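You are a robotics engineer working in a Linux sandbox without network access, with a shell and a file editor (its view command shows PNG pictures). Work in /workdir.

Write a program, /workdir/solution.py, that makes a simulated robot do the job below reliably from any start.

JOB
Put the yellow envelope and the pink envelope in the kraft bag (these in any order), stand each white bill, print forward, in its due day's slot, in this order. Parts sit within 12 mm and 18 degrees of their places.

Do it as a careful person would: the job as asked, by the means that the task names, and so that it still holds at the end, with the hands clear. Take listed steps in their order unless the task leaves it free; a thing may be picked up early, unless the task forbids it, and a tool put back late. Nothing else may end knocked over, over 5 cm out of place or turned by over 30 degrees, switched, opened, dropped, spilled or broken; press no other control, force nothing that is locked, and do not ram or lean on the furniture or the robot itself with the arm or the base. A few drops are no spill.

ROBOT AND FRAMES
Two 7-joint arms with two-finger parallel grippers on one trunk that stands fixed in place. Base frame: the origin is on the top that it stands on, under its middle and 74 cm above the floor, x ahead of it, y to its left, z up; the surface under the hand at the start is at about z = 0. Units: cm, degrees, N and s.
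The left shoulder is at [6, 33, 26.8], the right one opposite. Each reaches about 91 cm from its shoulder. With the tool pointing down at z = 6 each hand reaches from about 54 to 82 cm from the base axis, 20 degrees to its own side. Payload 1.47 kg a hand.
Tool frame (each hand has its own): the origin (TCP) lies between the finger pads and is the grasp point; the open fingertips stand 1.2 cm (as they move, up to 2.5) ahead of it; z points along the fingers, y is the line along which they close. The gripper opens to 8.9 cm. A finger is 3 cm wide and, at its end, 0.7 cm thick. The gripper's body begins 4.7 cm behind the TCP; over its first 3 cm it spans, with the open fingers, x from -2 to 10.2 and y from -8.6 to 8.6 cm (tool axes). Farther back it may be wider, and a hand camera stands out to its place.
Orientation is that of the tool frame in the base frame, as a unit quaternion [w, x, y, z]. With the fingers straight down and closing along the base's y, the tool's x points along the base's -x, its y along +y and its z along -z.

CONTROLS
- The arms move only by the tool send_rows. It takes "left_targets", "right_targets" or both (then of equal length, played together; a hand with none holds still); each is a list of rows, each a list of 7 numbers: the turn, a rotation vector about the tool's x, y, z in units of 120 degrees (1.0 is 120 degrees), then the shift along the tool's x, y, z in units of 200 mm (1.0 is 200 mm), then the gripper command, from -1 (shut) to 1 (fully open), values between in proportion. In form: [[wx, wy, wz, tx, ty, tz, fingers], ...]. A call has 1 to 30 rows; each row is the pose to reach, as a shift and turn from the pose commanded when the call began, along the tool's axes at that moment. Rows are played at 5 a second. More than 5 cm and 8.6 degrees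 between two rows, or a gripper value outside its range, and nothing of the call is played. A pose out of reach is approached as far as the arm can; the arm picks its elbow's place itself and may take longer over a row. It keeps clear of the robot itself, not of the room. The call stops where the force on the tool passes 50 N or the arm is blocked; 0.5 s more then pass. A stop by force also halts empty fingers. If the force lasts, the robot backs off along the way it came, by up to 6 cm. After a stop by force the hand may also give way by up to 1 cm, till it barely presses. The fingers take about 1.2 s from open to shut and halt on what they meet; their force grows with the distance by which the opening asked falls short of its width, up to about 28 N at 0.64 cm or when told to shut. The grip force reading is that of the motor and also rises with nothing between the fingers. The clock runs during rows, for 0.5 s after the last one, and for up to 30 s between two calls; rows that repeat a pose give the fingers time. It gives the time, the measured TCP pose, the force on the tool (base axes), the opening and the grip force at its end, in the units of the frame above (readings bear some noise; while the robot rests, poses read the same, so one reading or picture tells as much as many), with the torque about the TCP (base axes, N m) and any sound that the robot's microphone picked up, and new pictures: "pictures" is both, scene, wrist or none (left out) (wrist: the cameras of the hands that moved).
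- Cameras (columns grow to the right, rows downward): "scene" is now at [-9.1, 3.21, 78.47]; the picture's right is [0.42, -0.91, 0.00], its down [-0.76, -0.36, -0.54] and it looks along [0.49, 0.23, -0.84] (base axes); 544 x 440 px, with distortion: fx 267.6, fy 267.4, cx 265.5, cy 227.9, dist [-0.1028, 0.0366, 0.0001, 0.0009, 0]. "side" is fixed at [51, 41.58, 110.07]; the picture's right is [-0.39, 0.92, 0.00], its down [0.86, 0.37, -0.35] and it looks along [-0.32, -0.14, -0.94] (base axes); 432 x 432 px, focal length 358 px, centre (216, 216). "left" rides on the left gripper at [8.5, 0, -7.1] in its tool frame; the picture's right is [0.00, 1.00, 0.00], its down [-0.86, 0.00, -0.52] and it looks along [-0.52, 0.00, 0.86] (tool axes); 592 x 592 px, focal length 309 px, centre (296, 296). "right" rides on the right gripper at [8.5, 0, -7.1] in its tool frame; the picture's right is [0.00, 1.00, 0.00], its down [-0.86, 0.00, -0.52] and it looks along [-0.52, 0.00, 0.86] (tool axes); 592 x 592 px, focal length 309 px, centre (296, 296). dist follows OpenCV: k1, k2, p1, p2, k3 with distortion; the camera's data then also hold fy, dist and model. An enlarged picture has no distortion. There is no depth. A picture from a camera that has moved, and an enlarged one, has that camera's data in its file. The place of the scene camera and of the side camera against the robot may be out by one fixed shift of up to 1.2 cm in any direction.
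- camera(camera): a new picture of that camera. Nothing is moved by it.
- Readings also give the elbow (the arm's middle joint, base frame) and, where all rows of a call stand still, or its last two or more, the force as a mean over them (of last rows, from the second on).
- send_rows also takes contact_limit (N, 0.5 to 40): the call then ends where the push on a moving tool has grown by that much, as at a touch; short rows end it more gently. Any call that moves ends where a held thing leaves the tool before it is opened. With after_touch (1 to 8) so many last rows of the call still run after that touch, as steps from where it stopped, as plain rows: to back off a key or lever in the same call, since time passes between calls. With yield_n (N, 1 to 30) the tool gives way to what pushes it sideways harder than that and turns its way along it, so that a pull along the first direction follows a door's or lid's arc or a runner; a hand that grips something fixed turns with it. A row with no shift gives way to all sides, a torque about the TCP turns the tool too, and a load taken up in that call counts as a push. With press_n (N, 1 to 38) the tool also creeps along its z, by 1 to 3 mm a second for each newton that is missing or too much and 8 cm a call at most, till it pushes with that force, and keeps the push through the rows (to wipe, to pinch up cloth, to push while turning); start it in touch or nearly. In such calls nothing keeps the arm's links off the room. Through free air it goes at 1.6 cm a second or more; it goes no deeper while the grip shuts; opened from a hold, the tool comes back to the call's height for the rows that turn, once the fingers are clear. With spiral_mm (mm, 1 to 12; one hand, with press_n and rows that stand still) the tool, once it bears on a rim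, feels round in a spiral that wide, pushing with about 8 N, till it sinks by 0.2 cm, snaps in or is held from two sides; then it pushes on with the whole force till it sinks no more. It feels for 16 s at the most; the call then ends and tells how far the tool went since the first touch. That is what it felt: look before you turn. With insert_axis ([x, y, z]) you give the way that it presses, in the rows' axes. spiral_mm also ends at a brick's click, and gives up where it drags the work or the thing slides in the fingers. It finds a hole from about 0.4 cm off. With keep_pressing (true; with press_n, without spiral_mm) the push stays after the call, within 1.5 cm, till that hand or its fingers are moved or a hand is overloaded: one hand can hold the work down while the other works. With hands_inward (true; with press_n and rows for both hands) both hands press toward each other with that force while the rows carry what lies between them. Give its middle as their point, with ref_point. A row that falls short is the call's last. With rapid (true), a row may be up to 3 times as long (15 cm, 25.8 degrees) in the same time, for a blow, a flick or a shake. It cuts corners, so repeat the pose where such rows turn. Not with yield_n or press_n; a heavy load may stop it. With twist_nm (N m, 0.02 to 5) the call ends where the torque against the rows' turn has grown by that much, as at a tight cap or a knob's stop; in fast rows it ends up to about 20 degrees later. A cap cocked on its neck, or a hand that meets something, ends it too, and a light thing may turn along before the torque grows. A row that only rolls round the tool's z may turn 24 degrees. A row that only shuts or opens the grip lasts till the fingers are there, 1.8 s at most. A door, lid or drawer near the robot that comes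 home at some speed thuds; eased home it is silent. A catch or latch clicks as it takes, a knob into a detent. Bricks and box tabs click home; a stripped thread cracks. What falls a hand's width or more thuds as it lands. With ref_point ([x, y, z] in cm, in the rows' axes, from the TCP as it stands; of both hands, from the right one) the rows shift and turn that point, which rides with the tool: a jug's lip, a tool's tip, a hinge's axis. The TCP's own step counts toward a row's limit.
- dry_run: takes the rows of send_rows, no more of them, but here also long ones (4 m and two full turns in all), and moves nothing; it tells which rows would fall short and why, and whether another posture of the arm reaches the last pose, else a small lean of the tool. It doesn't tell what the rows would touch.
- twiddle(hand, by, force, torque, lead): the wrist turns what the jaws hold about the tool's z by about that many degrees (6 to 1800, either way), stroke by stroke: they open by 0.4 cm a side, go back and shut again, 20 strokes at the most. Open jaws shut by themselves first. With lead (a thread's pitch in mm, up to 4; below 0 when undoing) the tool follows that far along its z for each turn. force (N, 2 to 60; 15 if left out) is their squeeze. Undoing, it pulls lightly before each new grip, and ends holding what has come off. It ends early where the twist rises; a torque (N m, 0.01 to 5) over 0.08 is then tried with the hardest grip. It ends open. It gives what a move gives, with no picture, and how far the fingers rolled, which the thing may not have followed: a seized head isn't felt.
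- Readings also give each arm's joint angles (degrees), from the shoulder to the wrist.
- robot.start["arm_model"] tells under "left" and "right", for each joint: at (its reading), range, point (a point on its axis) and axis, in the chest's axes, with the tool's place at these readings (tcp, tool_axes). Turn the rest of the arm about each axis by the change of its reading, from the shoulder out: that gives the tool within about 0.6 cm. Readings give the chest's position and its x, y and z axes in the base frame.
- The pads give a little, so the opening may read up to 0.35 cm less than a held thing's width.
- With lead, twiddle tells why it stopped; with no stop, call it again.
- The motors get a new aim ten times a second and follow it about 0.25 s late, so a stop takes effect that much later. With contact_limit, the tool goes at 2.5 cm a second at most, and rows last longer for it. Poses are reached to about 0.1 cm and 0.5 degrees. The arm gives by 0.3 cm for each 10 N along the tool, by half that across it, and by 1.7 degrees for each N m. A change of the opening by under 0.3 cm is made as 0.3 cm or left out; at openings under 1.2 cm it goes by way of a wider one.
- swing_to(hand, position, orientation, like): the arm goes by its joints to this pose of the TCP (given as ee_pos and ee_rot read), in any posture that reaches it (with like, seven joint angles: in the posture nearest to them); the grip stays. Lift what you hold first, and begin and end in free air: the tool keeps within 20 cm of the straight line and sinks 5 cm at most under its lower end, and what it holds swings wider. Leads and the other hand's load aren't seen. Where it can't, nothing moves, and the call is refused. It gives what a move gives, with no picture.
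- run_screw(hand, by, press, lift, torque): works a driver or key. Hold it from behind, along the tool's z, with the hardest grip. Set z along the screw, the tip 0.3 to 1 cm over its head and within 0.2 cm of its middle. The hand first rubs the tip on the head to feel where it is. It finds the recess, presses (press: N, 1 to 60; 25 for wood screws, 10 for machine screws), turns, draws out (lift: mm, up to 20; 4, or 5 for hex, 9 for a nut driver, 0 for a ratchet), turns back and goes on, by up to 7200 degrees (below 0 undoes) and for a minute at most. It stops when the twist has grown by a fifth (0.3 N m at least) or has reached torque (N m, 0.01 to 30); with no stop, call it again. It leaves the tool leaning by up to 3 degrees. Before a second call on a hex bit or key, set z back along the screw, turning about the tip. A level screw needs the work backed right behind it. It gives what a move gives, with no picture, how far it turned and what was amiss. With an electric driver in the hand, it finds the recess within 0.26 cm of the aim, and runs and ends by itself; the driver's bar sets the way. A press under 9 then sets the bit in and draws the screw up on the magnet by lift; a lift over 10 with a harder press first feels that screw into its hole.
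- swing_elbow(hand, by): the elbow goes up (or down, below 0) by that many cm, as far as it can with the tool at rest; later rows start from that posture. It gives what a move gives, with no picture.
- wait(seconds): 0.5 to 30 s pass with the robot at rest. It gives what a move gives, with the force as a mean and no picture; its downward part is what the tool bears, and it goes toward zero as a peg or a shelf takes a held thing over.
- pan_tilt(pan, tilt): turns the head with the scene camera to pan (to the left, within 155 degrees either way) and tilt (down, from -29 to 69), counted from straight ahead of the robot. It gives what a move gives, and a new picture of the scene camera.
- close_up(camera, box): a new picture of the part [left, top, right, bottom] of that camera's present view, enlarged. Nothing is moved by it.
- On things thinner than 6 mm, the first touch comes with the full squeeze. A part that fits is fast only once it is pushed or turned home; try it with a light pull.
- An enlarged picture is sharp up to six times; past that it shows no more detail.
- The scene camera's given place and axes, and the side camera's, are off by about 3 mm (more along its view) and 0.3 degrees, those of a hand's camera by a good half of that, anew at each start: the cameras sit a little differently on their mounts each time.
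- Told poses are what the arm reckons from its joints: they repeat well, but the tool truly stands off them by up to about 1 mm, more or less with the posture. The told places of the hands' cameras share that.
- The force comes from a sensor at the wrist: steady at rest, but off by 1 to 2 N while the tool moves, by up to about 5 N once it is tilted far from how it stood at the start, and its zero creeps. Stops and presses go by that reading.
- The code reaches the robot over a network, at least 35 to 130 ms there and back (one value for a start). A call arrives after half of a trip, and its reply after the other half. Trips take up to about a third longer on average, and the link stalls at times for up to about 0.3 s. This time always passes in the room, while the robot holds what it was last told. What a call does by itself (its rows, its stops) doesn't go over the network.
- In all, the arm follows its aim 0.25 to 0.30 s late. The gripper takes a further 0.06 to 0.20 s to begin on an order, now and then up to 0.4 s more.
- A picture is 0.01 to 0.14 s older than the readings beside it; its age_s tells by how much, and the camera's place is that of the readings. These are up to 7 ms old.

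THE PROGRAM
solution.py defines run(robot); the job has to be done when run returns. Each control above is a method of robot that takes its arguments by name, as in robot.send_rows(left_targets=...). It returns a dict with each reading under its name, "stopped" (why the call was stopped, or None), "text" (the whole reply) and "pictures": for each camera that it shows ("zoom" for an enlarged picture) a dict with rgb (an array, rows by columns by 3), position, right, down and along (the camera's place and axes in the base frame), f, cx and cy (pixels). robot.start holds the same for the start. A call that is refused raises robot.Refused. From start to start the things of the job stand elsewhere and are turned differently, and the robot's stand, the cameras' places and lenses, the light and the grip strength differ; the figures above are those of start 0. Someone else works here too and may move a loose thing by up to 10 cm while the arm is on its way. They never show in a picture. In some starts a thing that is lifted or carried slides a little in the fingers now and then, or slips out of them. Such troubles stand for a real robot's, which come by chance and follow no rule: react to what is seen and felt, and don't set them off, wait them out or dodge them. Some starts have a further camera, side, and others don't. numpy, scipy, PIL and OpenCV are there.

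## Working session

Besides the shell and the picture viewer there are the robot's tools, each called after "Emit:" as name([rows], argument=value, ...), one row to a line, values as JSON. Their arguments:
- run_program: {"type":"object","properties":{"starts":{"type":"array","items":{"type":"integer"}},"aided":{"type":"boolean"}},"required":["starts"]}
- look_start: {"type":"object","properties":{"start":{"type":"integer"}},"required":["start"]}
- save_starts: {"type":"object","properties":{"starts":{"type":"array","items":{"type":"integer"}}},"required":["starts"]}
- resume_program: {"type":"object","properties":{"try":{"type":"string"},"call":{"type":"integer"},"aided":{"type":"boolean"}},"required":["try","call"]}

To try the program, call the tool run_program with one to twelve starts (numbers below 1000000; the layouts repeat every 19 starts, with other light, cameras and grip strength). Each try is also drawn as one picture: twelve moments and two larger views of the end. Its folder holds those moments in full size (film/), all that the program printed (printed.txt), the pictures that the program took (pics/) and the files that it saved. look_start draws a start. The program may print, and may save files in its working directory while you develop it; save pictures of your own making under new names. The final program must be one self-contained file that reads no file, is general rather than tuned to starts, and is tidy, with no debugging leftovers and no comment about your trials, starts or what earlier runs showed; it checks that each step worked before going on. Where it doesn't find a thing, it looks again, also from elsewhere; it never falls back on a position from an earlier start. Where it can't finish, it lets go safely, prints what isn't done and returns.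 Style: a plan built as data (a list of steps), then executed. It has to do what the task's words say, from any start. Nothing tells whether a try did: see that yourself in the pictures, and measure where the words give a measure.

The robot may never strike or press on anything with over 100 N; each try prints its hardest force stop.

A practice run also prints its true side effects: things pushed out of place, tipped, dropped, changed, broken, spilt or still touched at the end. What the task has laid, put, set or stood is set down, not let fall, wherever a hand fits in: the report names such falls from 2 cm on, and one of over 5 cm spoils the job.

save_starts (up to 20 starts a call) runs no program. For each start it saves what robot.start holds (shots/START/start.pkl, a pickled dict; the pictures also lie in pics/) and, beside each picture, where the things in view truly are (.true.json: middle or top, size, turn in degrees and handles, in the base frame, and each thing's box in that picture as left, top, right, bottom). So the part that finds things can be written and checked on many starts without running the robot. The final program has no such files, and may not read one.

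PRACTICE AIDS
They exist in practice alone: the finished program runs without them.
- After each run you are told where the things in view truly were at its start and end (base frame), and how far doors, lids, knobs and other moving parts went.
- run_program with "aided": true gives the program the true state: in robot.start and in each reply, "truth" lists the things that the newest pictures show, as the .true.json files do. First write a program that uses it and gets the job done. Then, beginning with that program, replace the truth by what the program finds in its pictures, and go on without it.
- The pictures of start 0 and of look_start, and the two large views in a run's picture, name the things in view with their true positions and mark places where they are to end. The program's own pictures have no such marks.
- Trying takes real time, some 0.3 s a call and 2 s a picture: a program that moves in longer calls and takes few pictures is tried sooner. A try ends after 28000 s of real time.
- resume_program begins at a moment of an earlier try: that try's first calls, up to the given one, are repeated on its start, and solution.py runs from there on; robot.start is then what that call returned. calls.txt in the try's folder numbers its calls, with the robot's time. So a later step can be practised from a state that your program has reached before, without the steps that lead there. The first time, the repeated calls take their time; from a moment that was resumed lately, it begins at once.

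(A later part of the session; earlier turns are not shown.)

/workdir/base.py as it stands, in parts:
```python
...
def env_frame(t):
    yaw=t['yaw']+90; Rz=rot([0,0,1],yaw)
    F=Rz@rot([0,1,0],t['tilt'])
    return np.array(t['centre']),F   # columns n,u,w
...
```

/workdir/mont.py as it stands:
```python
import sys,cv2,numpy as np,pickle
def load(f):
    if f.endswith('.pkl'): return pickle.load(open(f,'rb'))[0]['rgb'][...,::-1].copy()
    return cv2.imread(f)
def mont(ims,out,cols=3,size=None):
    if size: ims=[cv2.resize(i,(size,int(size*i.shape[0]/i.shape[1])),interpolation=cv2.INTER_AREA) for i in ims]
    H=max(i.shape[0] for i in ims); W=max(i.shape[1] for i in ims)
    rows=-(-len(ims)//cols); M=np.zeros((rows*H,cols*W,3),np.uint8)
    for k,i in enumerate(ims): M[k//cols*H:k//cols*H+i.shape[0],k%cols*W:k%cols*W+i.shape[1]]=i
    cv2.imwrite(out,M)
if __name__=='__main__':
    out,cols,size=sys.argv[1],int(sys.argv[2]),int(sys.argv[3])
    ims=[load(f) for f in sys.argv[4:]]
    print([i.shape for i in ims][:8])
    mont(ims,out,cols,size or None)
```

View /workdir/runs/012_start29/film.png

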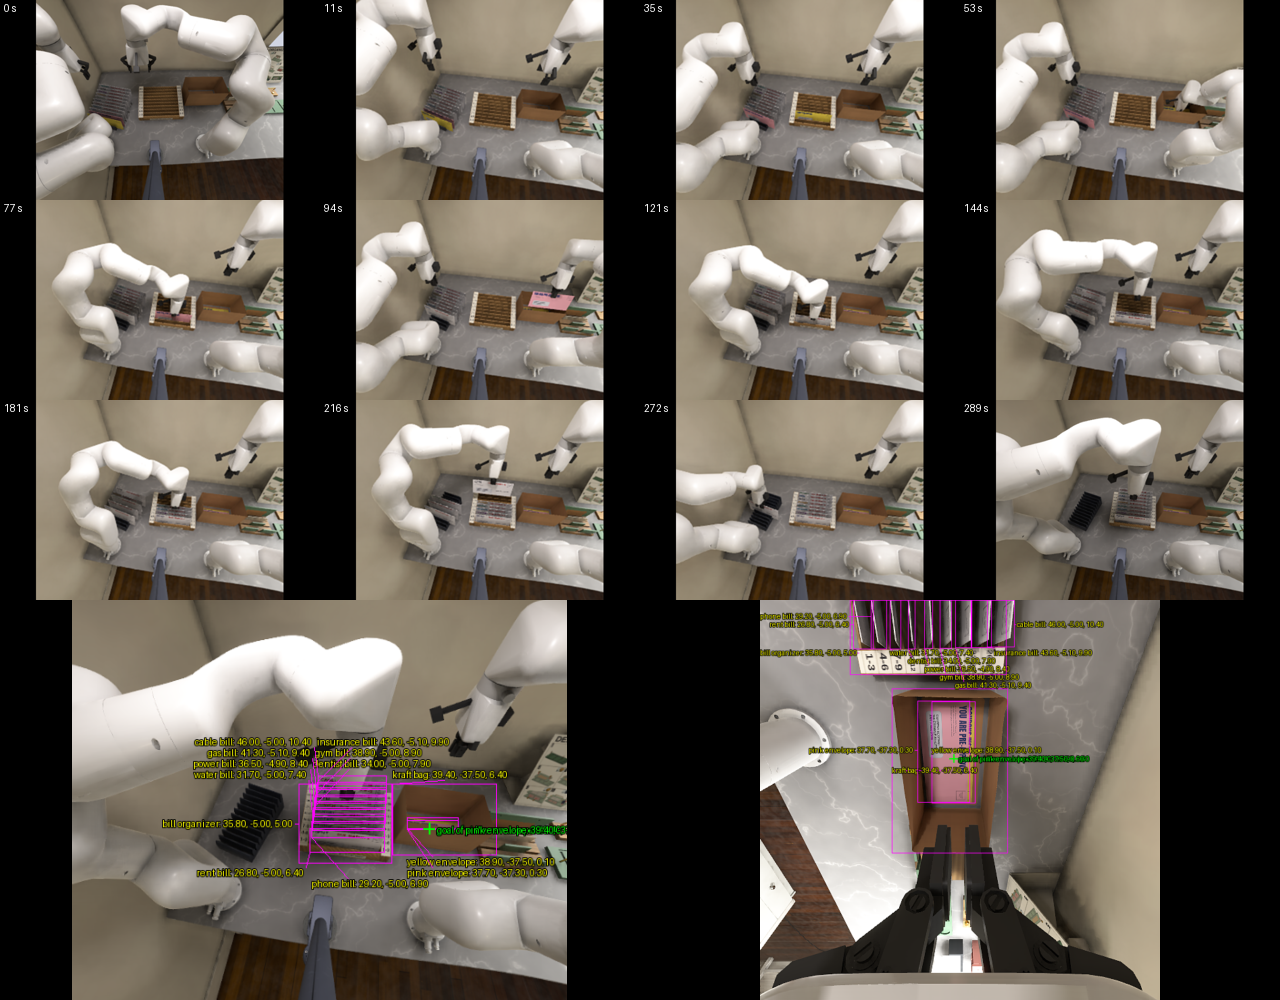

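```bash
cd /workdir && python3 mont.py my/m1.png 4 440 runs/012_*/*_hold0.pkl >/dev/null; python3 mont.py my/m2.png 4 440 runs/012_*/*_read.pkl >/dev/null;  python3 mont.py my/m3.png 4 440 runs/012_*/*_scene0.pkl >/dev/null
```

```text
(no output)
```

View /workdir/my/m1.png

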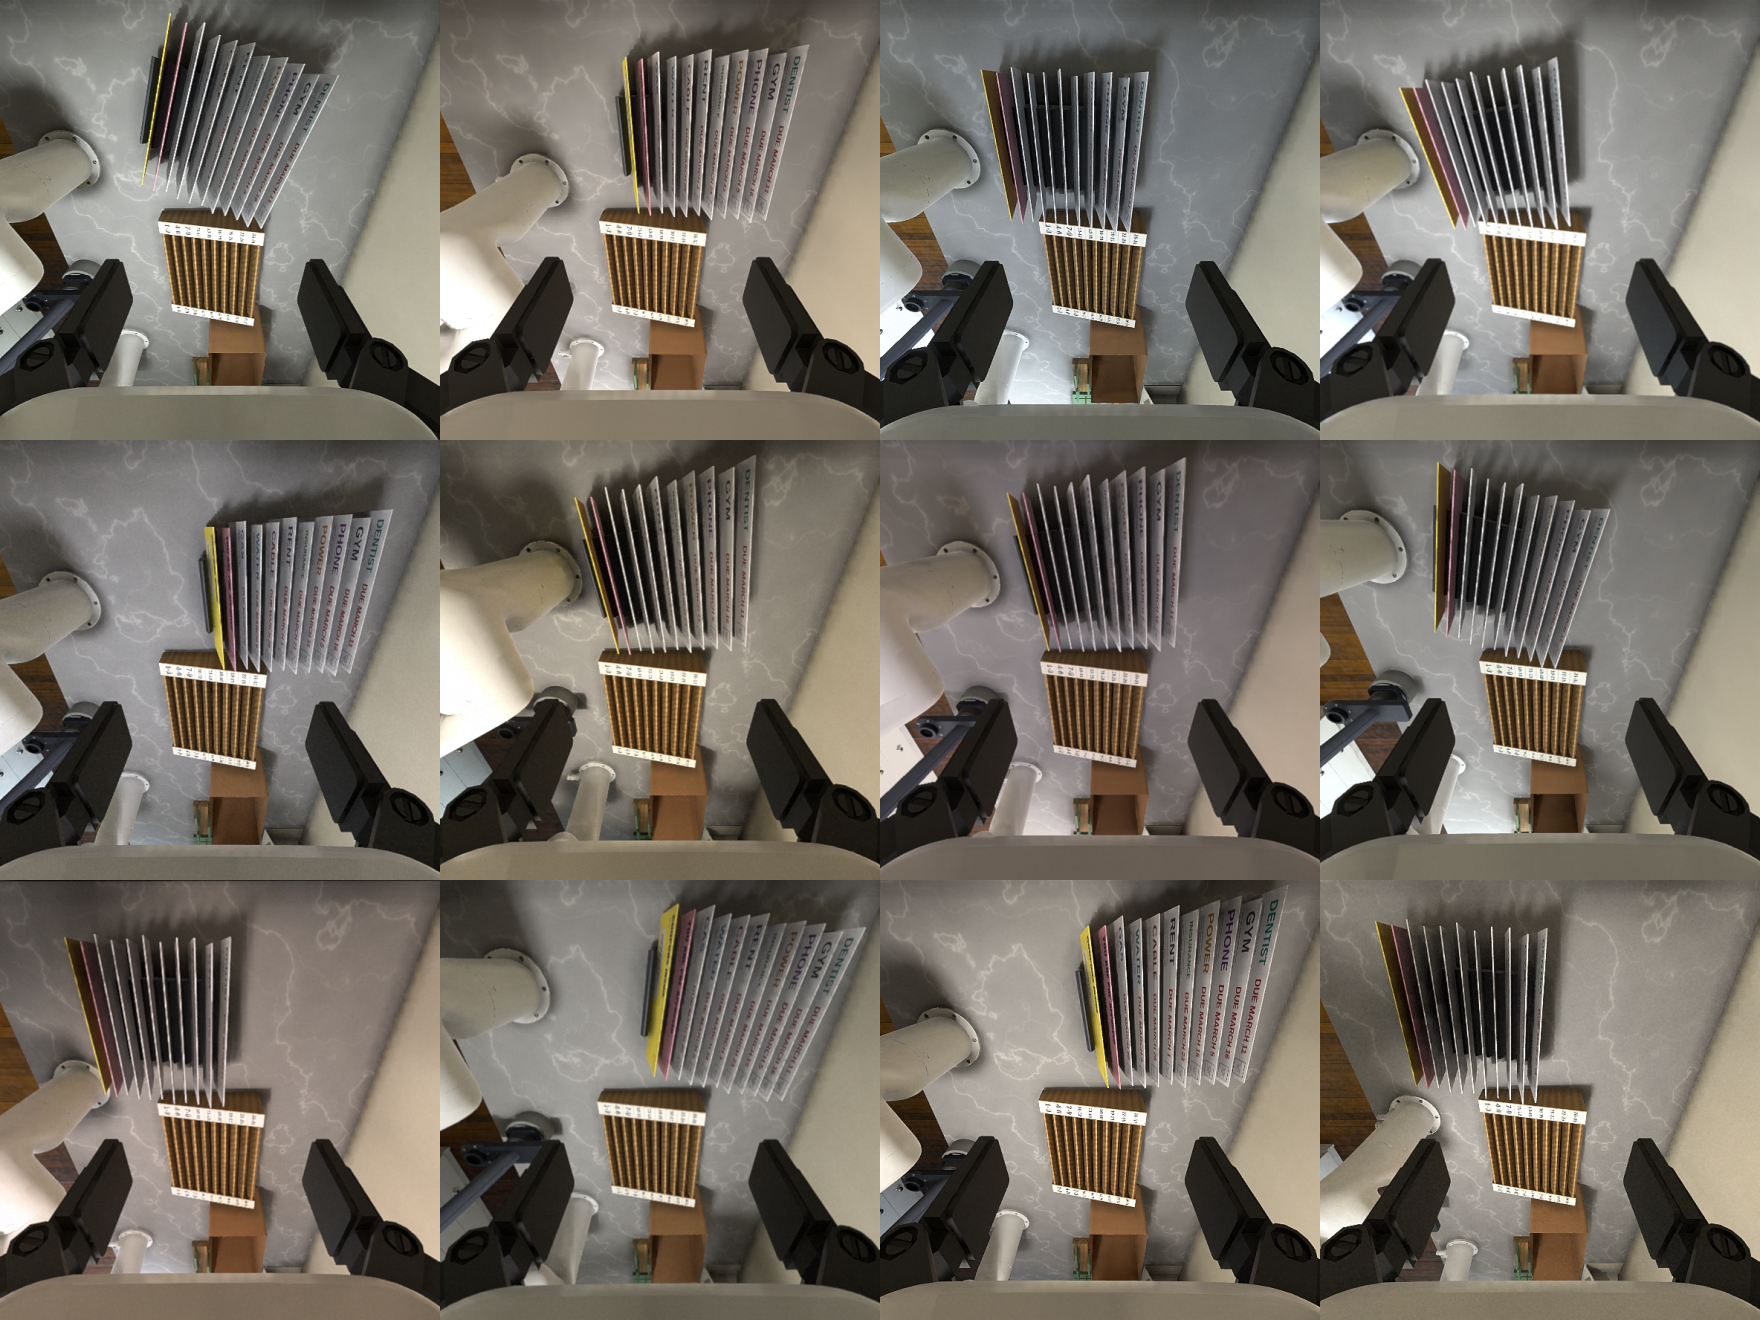

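View /workdir/my/m2.png

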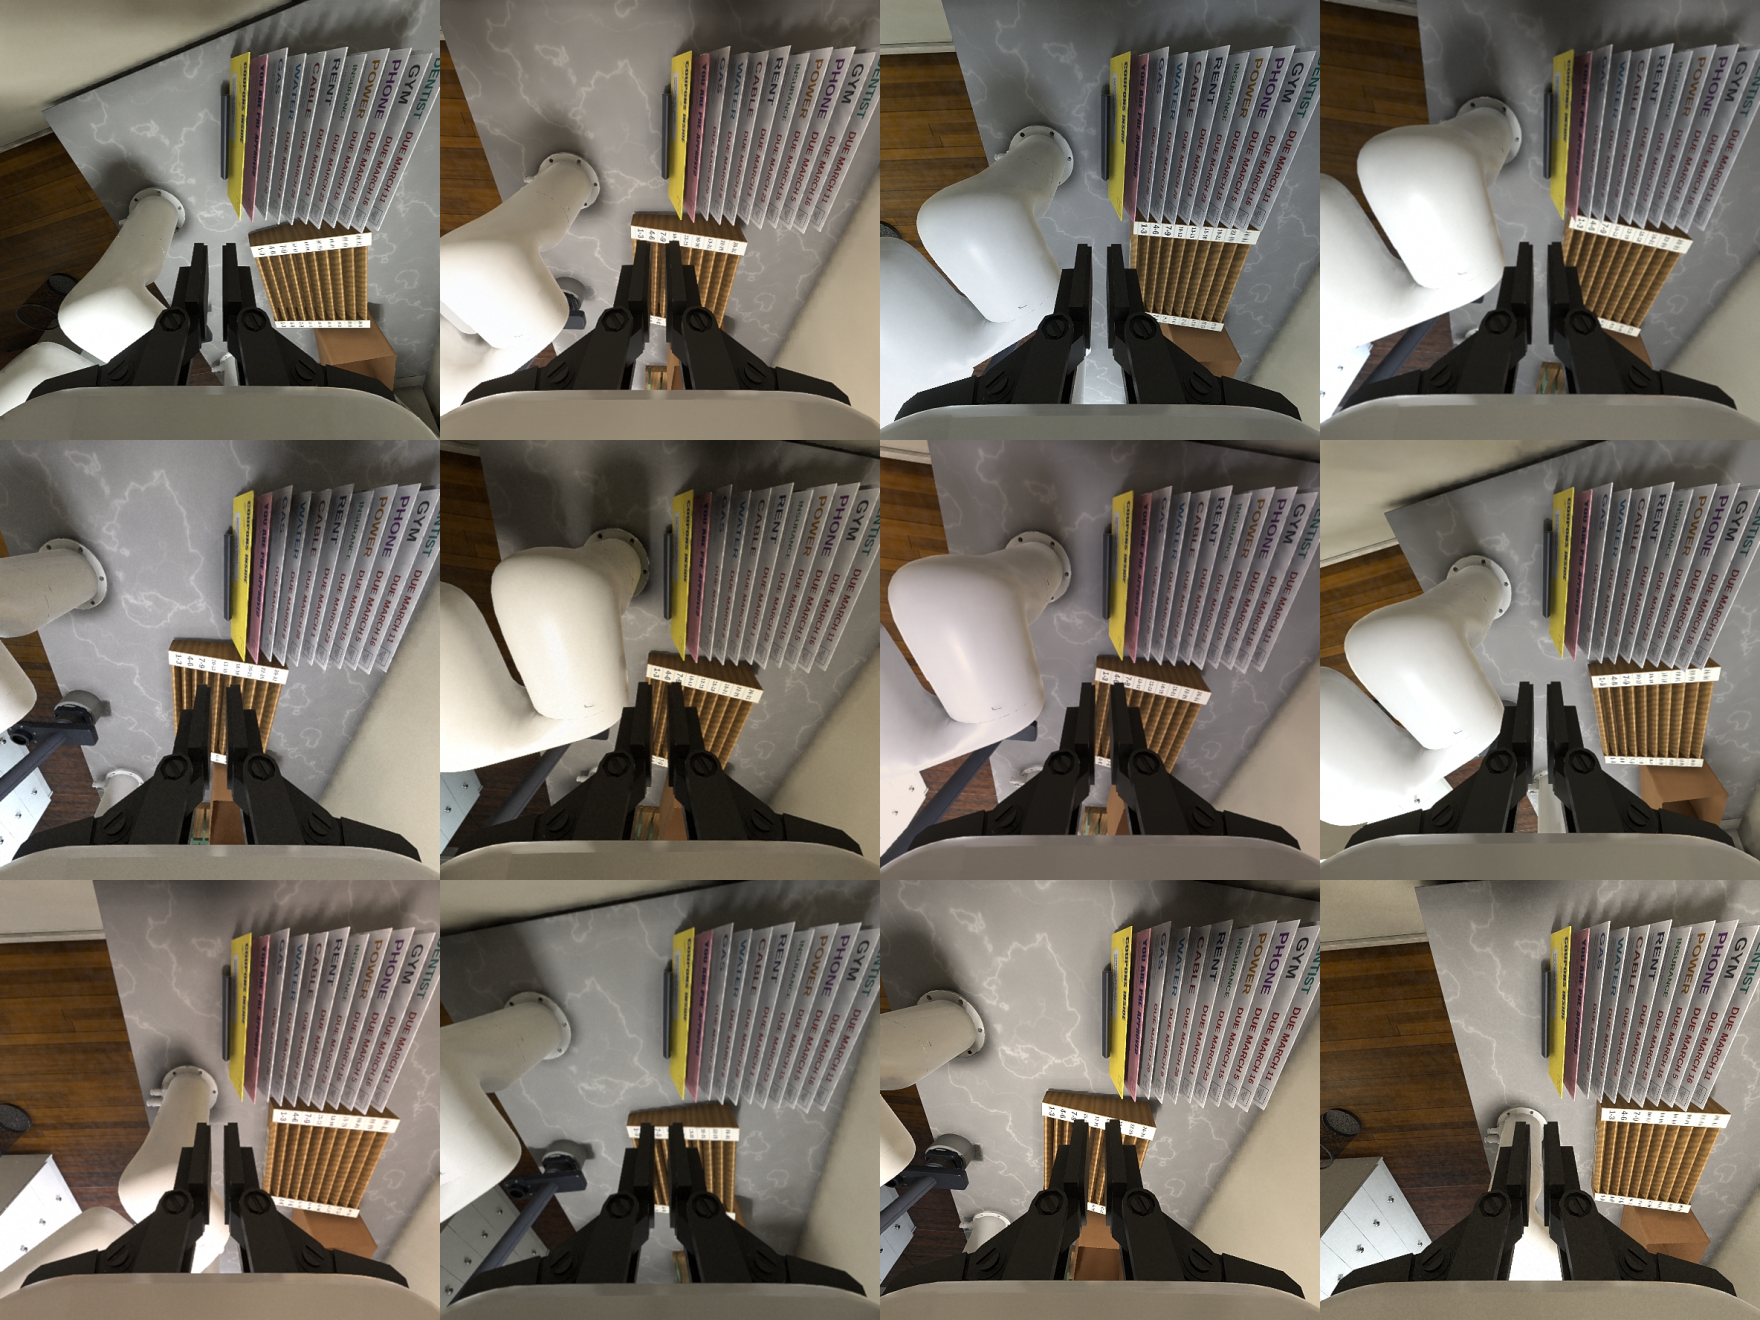

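View /workdir/my/m3.png

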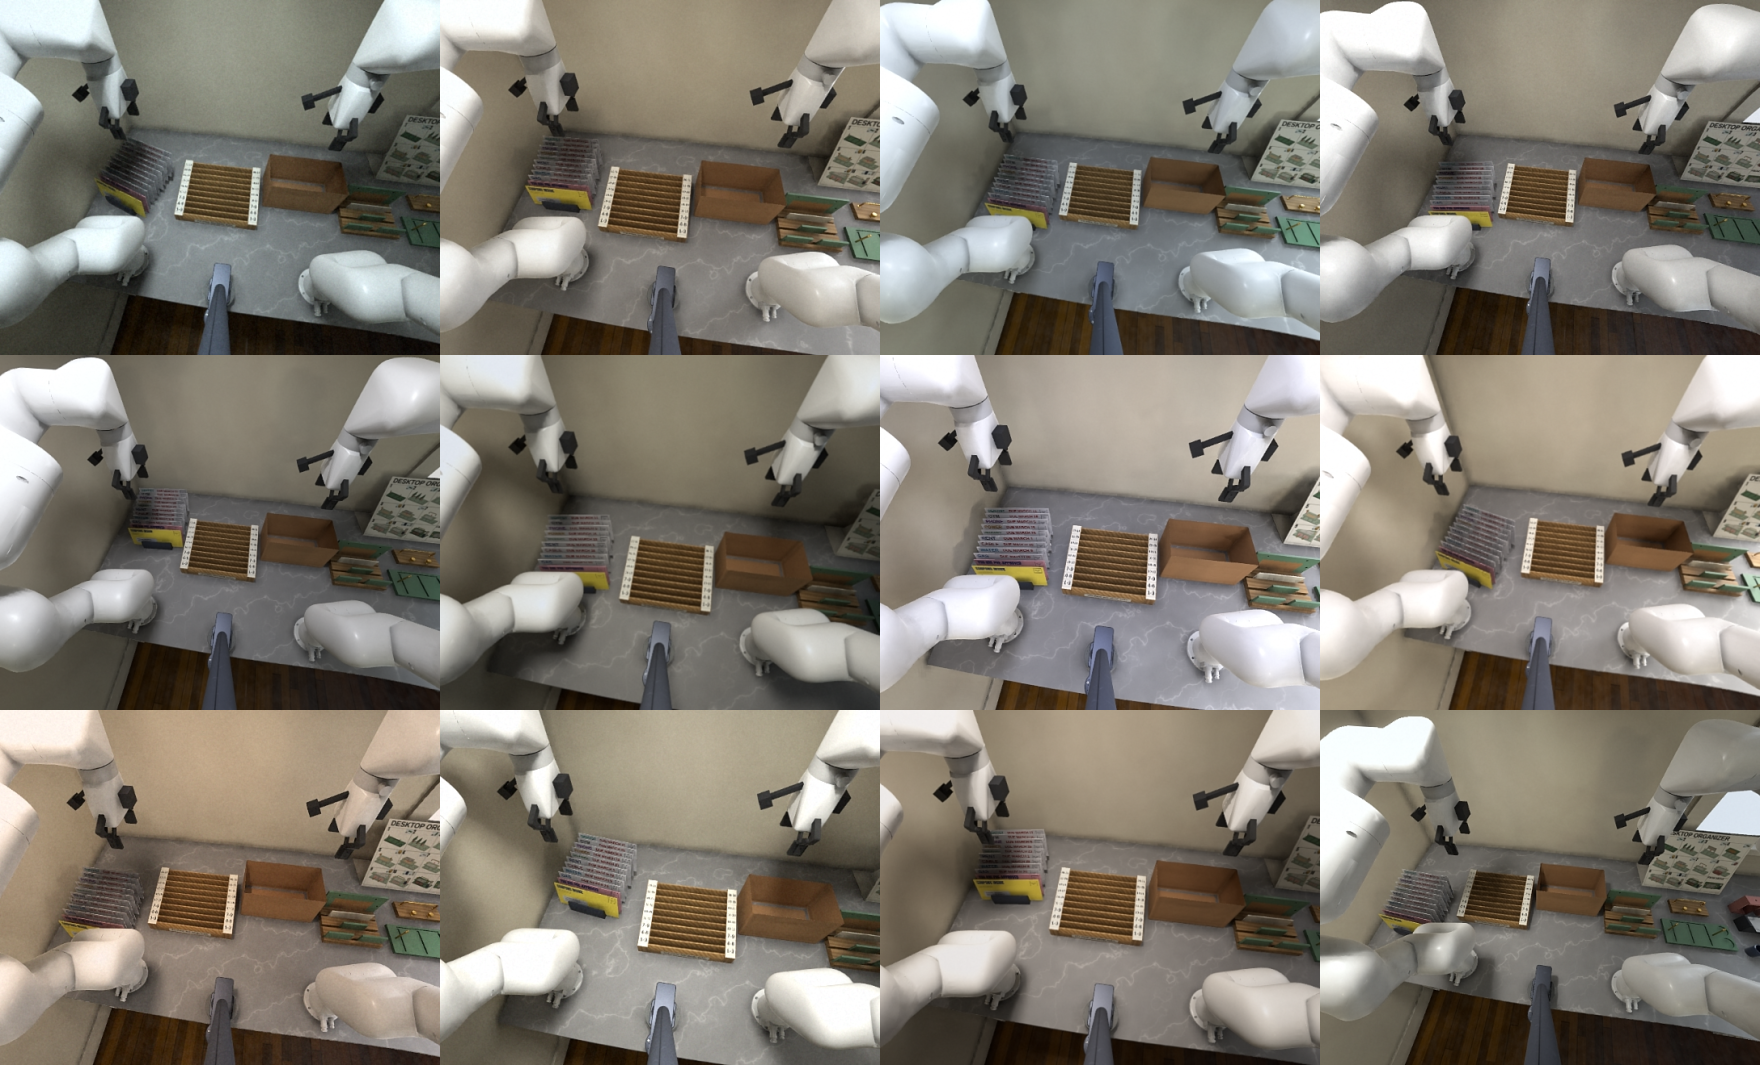

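```bash
cd /workdir && cat > dev.py <<'EOF'
import numpy as np,cv2,pickle,glob,re
from base import *
def load(f):
    p,r,T=pickle.load(open(f,'rb')); return p,r,T
def proj(p,P):
    d=np.asarray(P,float)-p['position']; z=d@np.array(p['along']); x=d@np.array(p['right'])/z; y=d@np.array(p['down'])/z
    if p.get('dist') is not None:
        k1,k2,p1,p2,k3=p['dist']; r2=x*x+y*y; g=1+r2*(k1+r2*(k2+r2*k3))
        x,y=x*g+2*p1*x*y+p2*(r2+2*x*x),y*g+p1*(r2+2*y*y)+2*p2*x*y
    return x*p['f']+p['cx']-.5,y*p.get('fy',p['f'])+p['cy']-.5
def plane(p,o,a,b,ra,rb,res,img=None):
    A=np.arange(ra[0],ra[1]+1e-6,res); B=np.arange(rb[0],rb[1]+1e-6,res)
    P=np.array(o)+A[None,:,None]*np.array(a)+B[:,None,None]*np.array(b)
    u,v=proj(p,P); return cv2.remap(p['rgb'] if img is None else img,u.astype('f4'),v.astype('f4'),cv2.INTER_LINEAR)
def orgc(T): 
    return np.array(T['bill organizer']['centre'])*[1,1,0]
EOF
python3 - <<'EOF'
from dev import *
from mont import mont
p,r,T=load('runs/012_start20/001_scene0.pkl'); print({k:v for k,v in p.items() if k!='rgb'})
p,r,T=load('runs/012_start20/004_org0.pkl'); print({k:v for k,v in p.items() if k!='rgb'})
ims=[]
for f in ['runs/012_start20/004_org0.pkl','runs/012_start20/005_hold0.pkl','runs/012_start20/001_scene0.pkl']:
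    p,r,T=load(f); o=orgc(T)
    im=plane(p,o+[0,0,7.6],[1,0,0.5/2.4],[0,-1,0],(-14,14),(-18,18),0.05)[...,::-1].copy()
    for x in range(-14,15,2): cv2.line(im,(int((x+14)/.05),0),(int((x+14)/.05),12),(0,0,255),1)
    for y in range(-18,19,2): cv2.line(im,(0,int((y+18)/.05)),(12,int((y+18)/.05)),(0,0,255),1)
    ims.append(im)
mont(ims,'my/m1.png',3)
ims=[]
p,r,T=load('runs/012_start26/008_readzz.pkl')
for f in ['runs/012_start26/007_readz.pkl','runs/012_start26/008_readzz.pkl']:
  p,r,T=load(f)
  col=[]
  for n in ['gas','water','cable','rent','insurance','power','phone','gym','dentist']:
    c,F=env_frame(T[n+' bill']); col.append(plane(p,c+5.25*F[:,2]-0.1*F[:,0],-F[:,1],-F[:,2],(-12.5,12.5),(-0.3,2.7),0.03)[...,::-1])
  ims.append(np.vstack(col))
mont(ims,'my/m2.png',2)
from PIL import ImageFont,features; print(features.check('freetype2'),ImageFont.load_default(30))
EOF
```

```text
{'position': array([-8.31,  1.08, 78.63]), 'right': array([ 0.1398, -0.9902,  0.    ]), 'down': array([-0.8215, -0.116 , -0.5583]), 'along': array([ 0.5529,  0.0781, -0.8296]), 'f': 261.6, 'cx': 265.5, 'cy': 227.9, 'fy': 261.3, 'dist': array([-1.028e-01,  3.660e-02,  1.000e-04,  9.000e-04,  0.000e+00]), 'model': 'radial', 'age_s': 0.064}
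{'position': array([35.75, 21.41, 41.01]), 'right': array([ 1.    ,  0.0021, -0.0021]), 'down': array([ 0.0029, -0.8563,  0.5166]), 'along': array([-8.000e-04, -5.166e-01, -8.563e-01]), 'f': 309.0, 'cx': 296.0, 'cy': 296.0, 'age_s': 0.07}
True <PIL.ImageFont.FreeTypeFont object at 0x7fdc0f7b8c20>
```

View /workdir/my/m1.png

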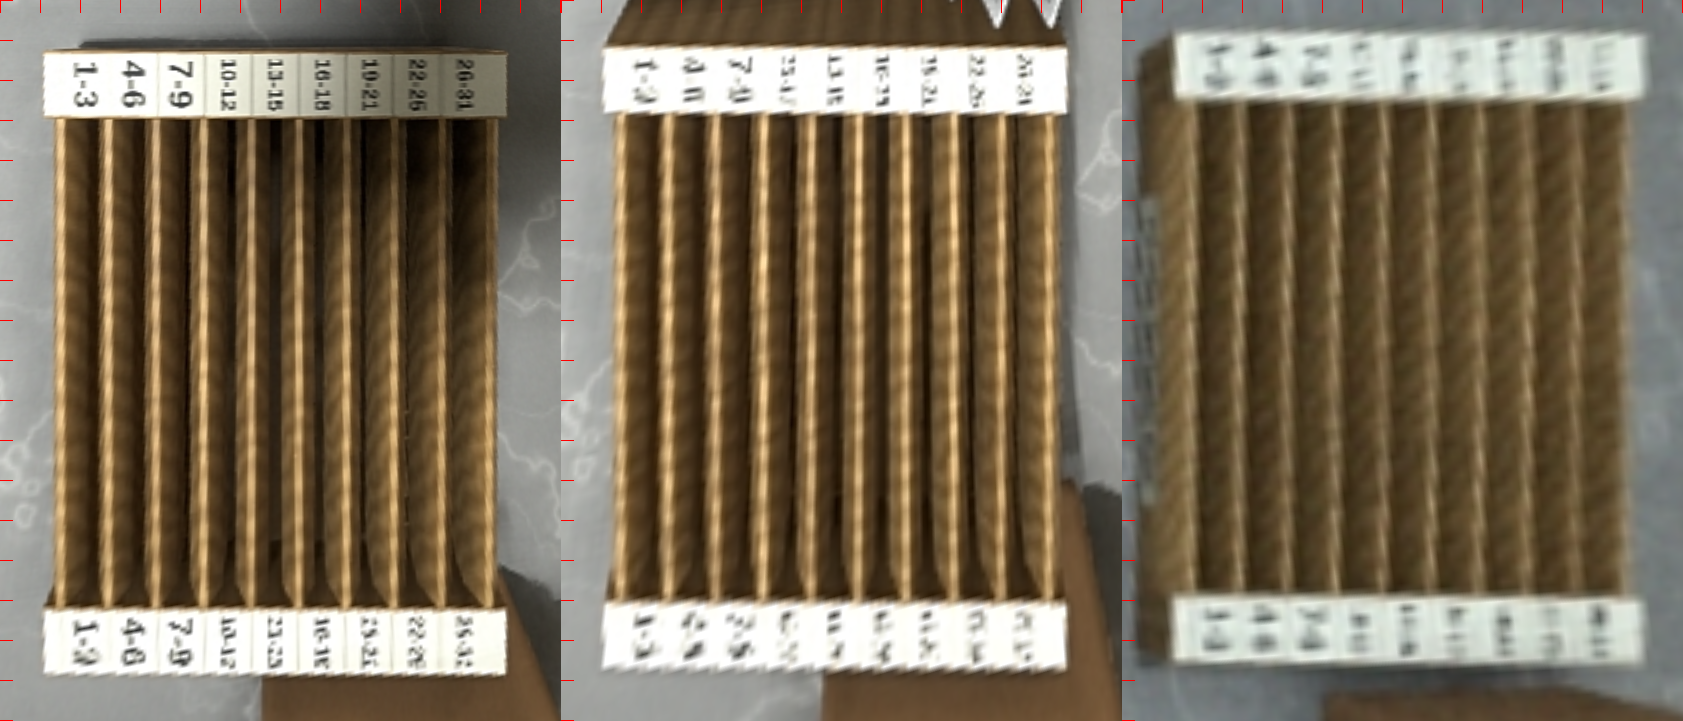

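View /workdir/my/m2.png

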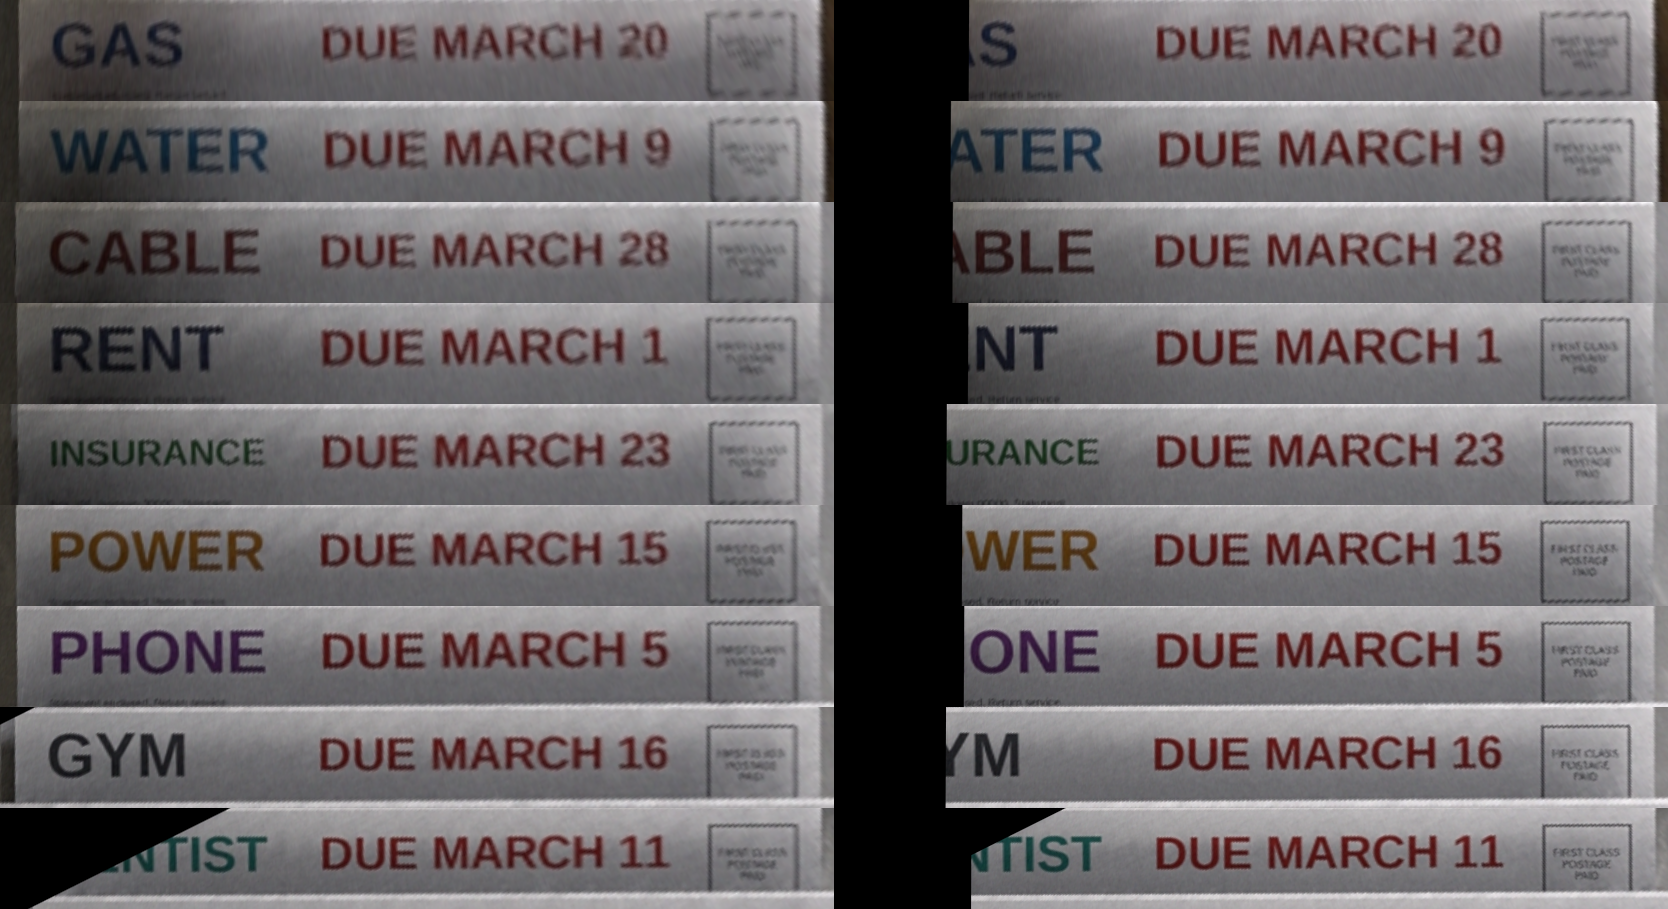

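```bash
cd /workdir && python3 mont.py my/m1.png 4 440 runs/012_start{20,22,27,29}/*_bag_yell.pkl runs/012_start{20,22,27,29}/*_bagged_pink.pkl runs/012_start{20,22,27,29}/*_org_cabl.pkl runs/012_start{20,22,27,29}/*_hover_cabl.pkl >/dev/null
```

```text
(no output)
```

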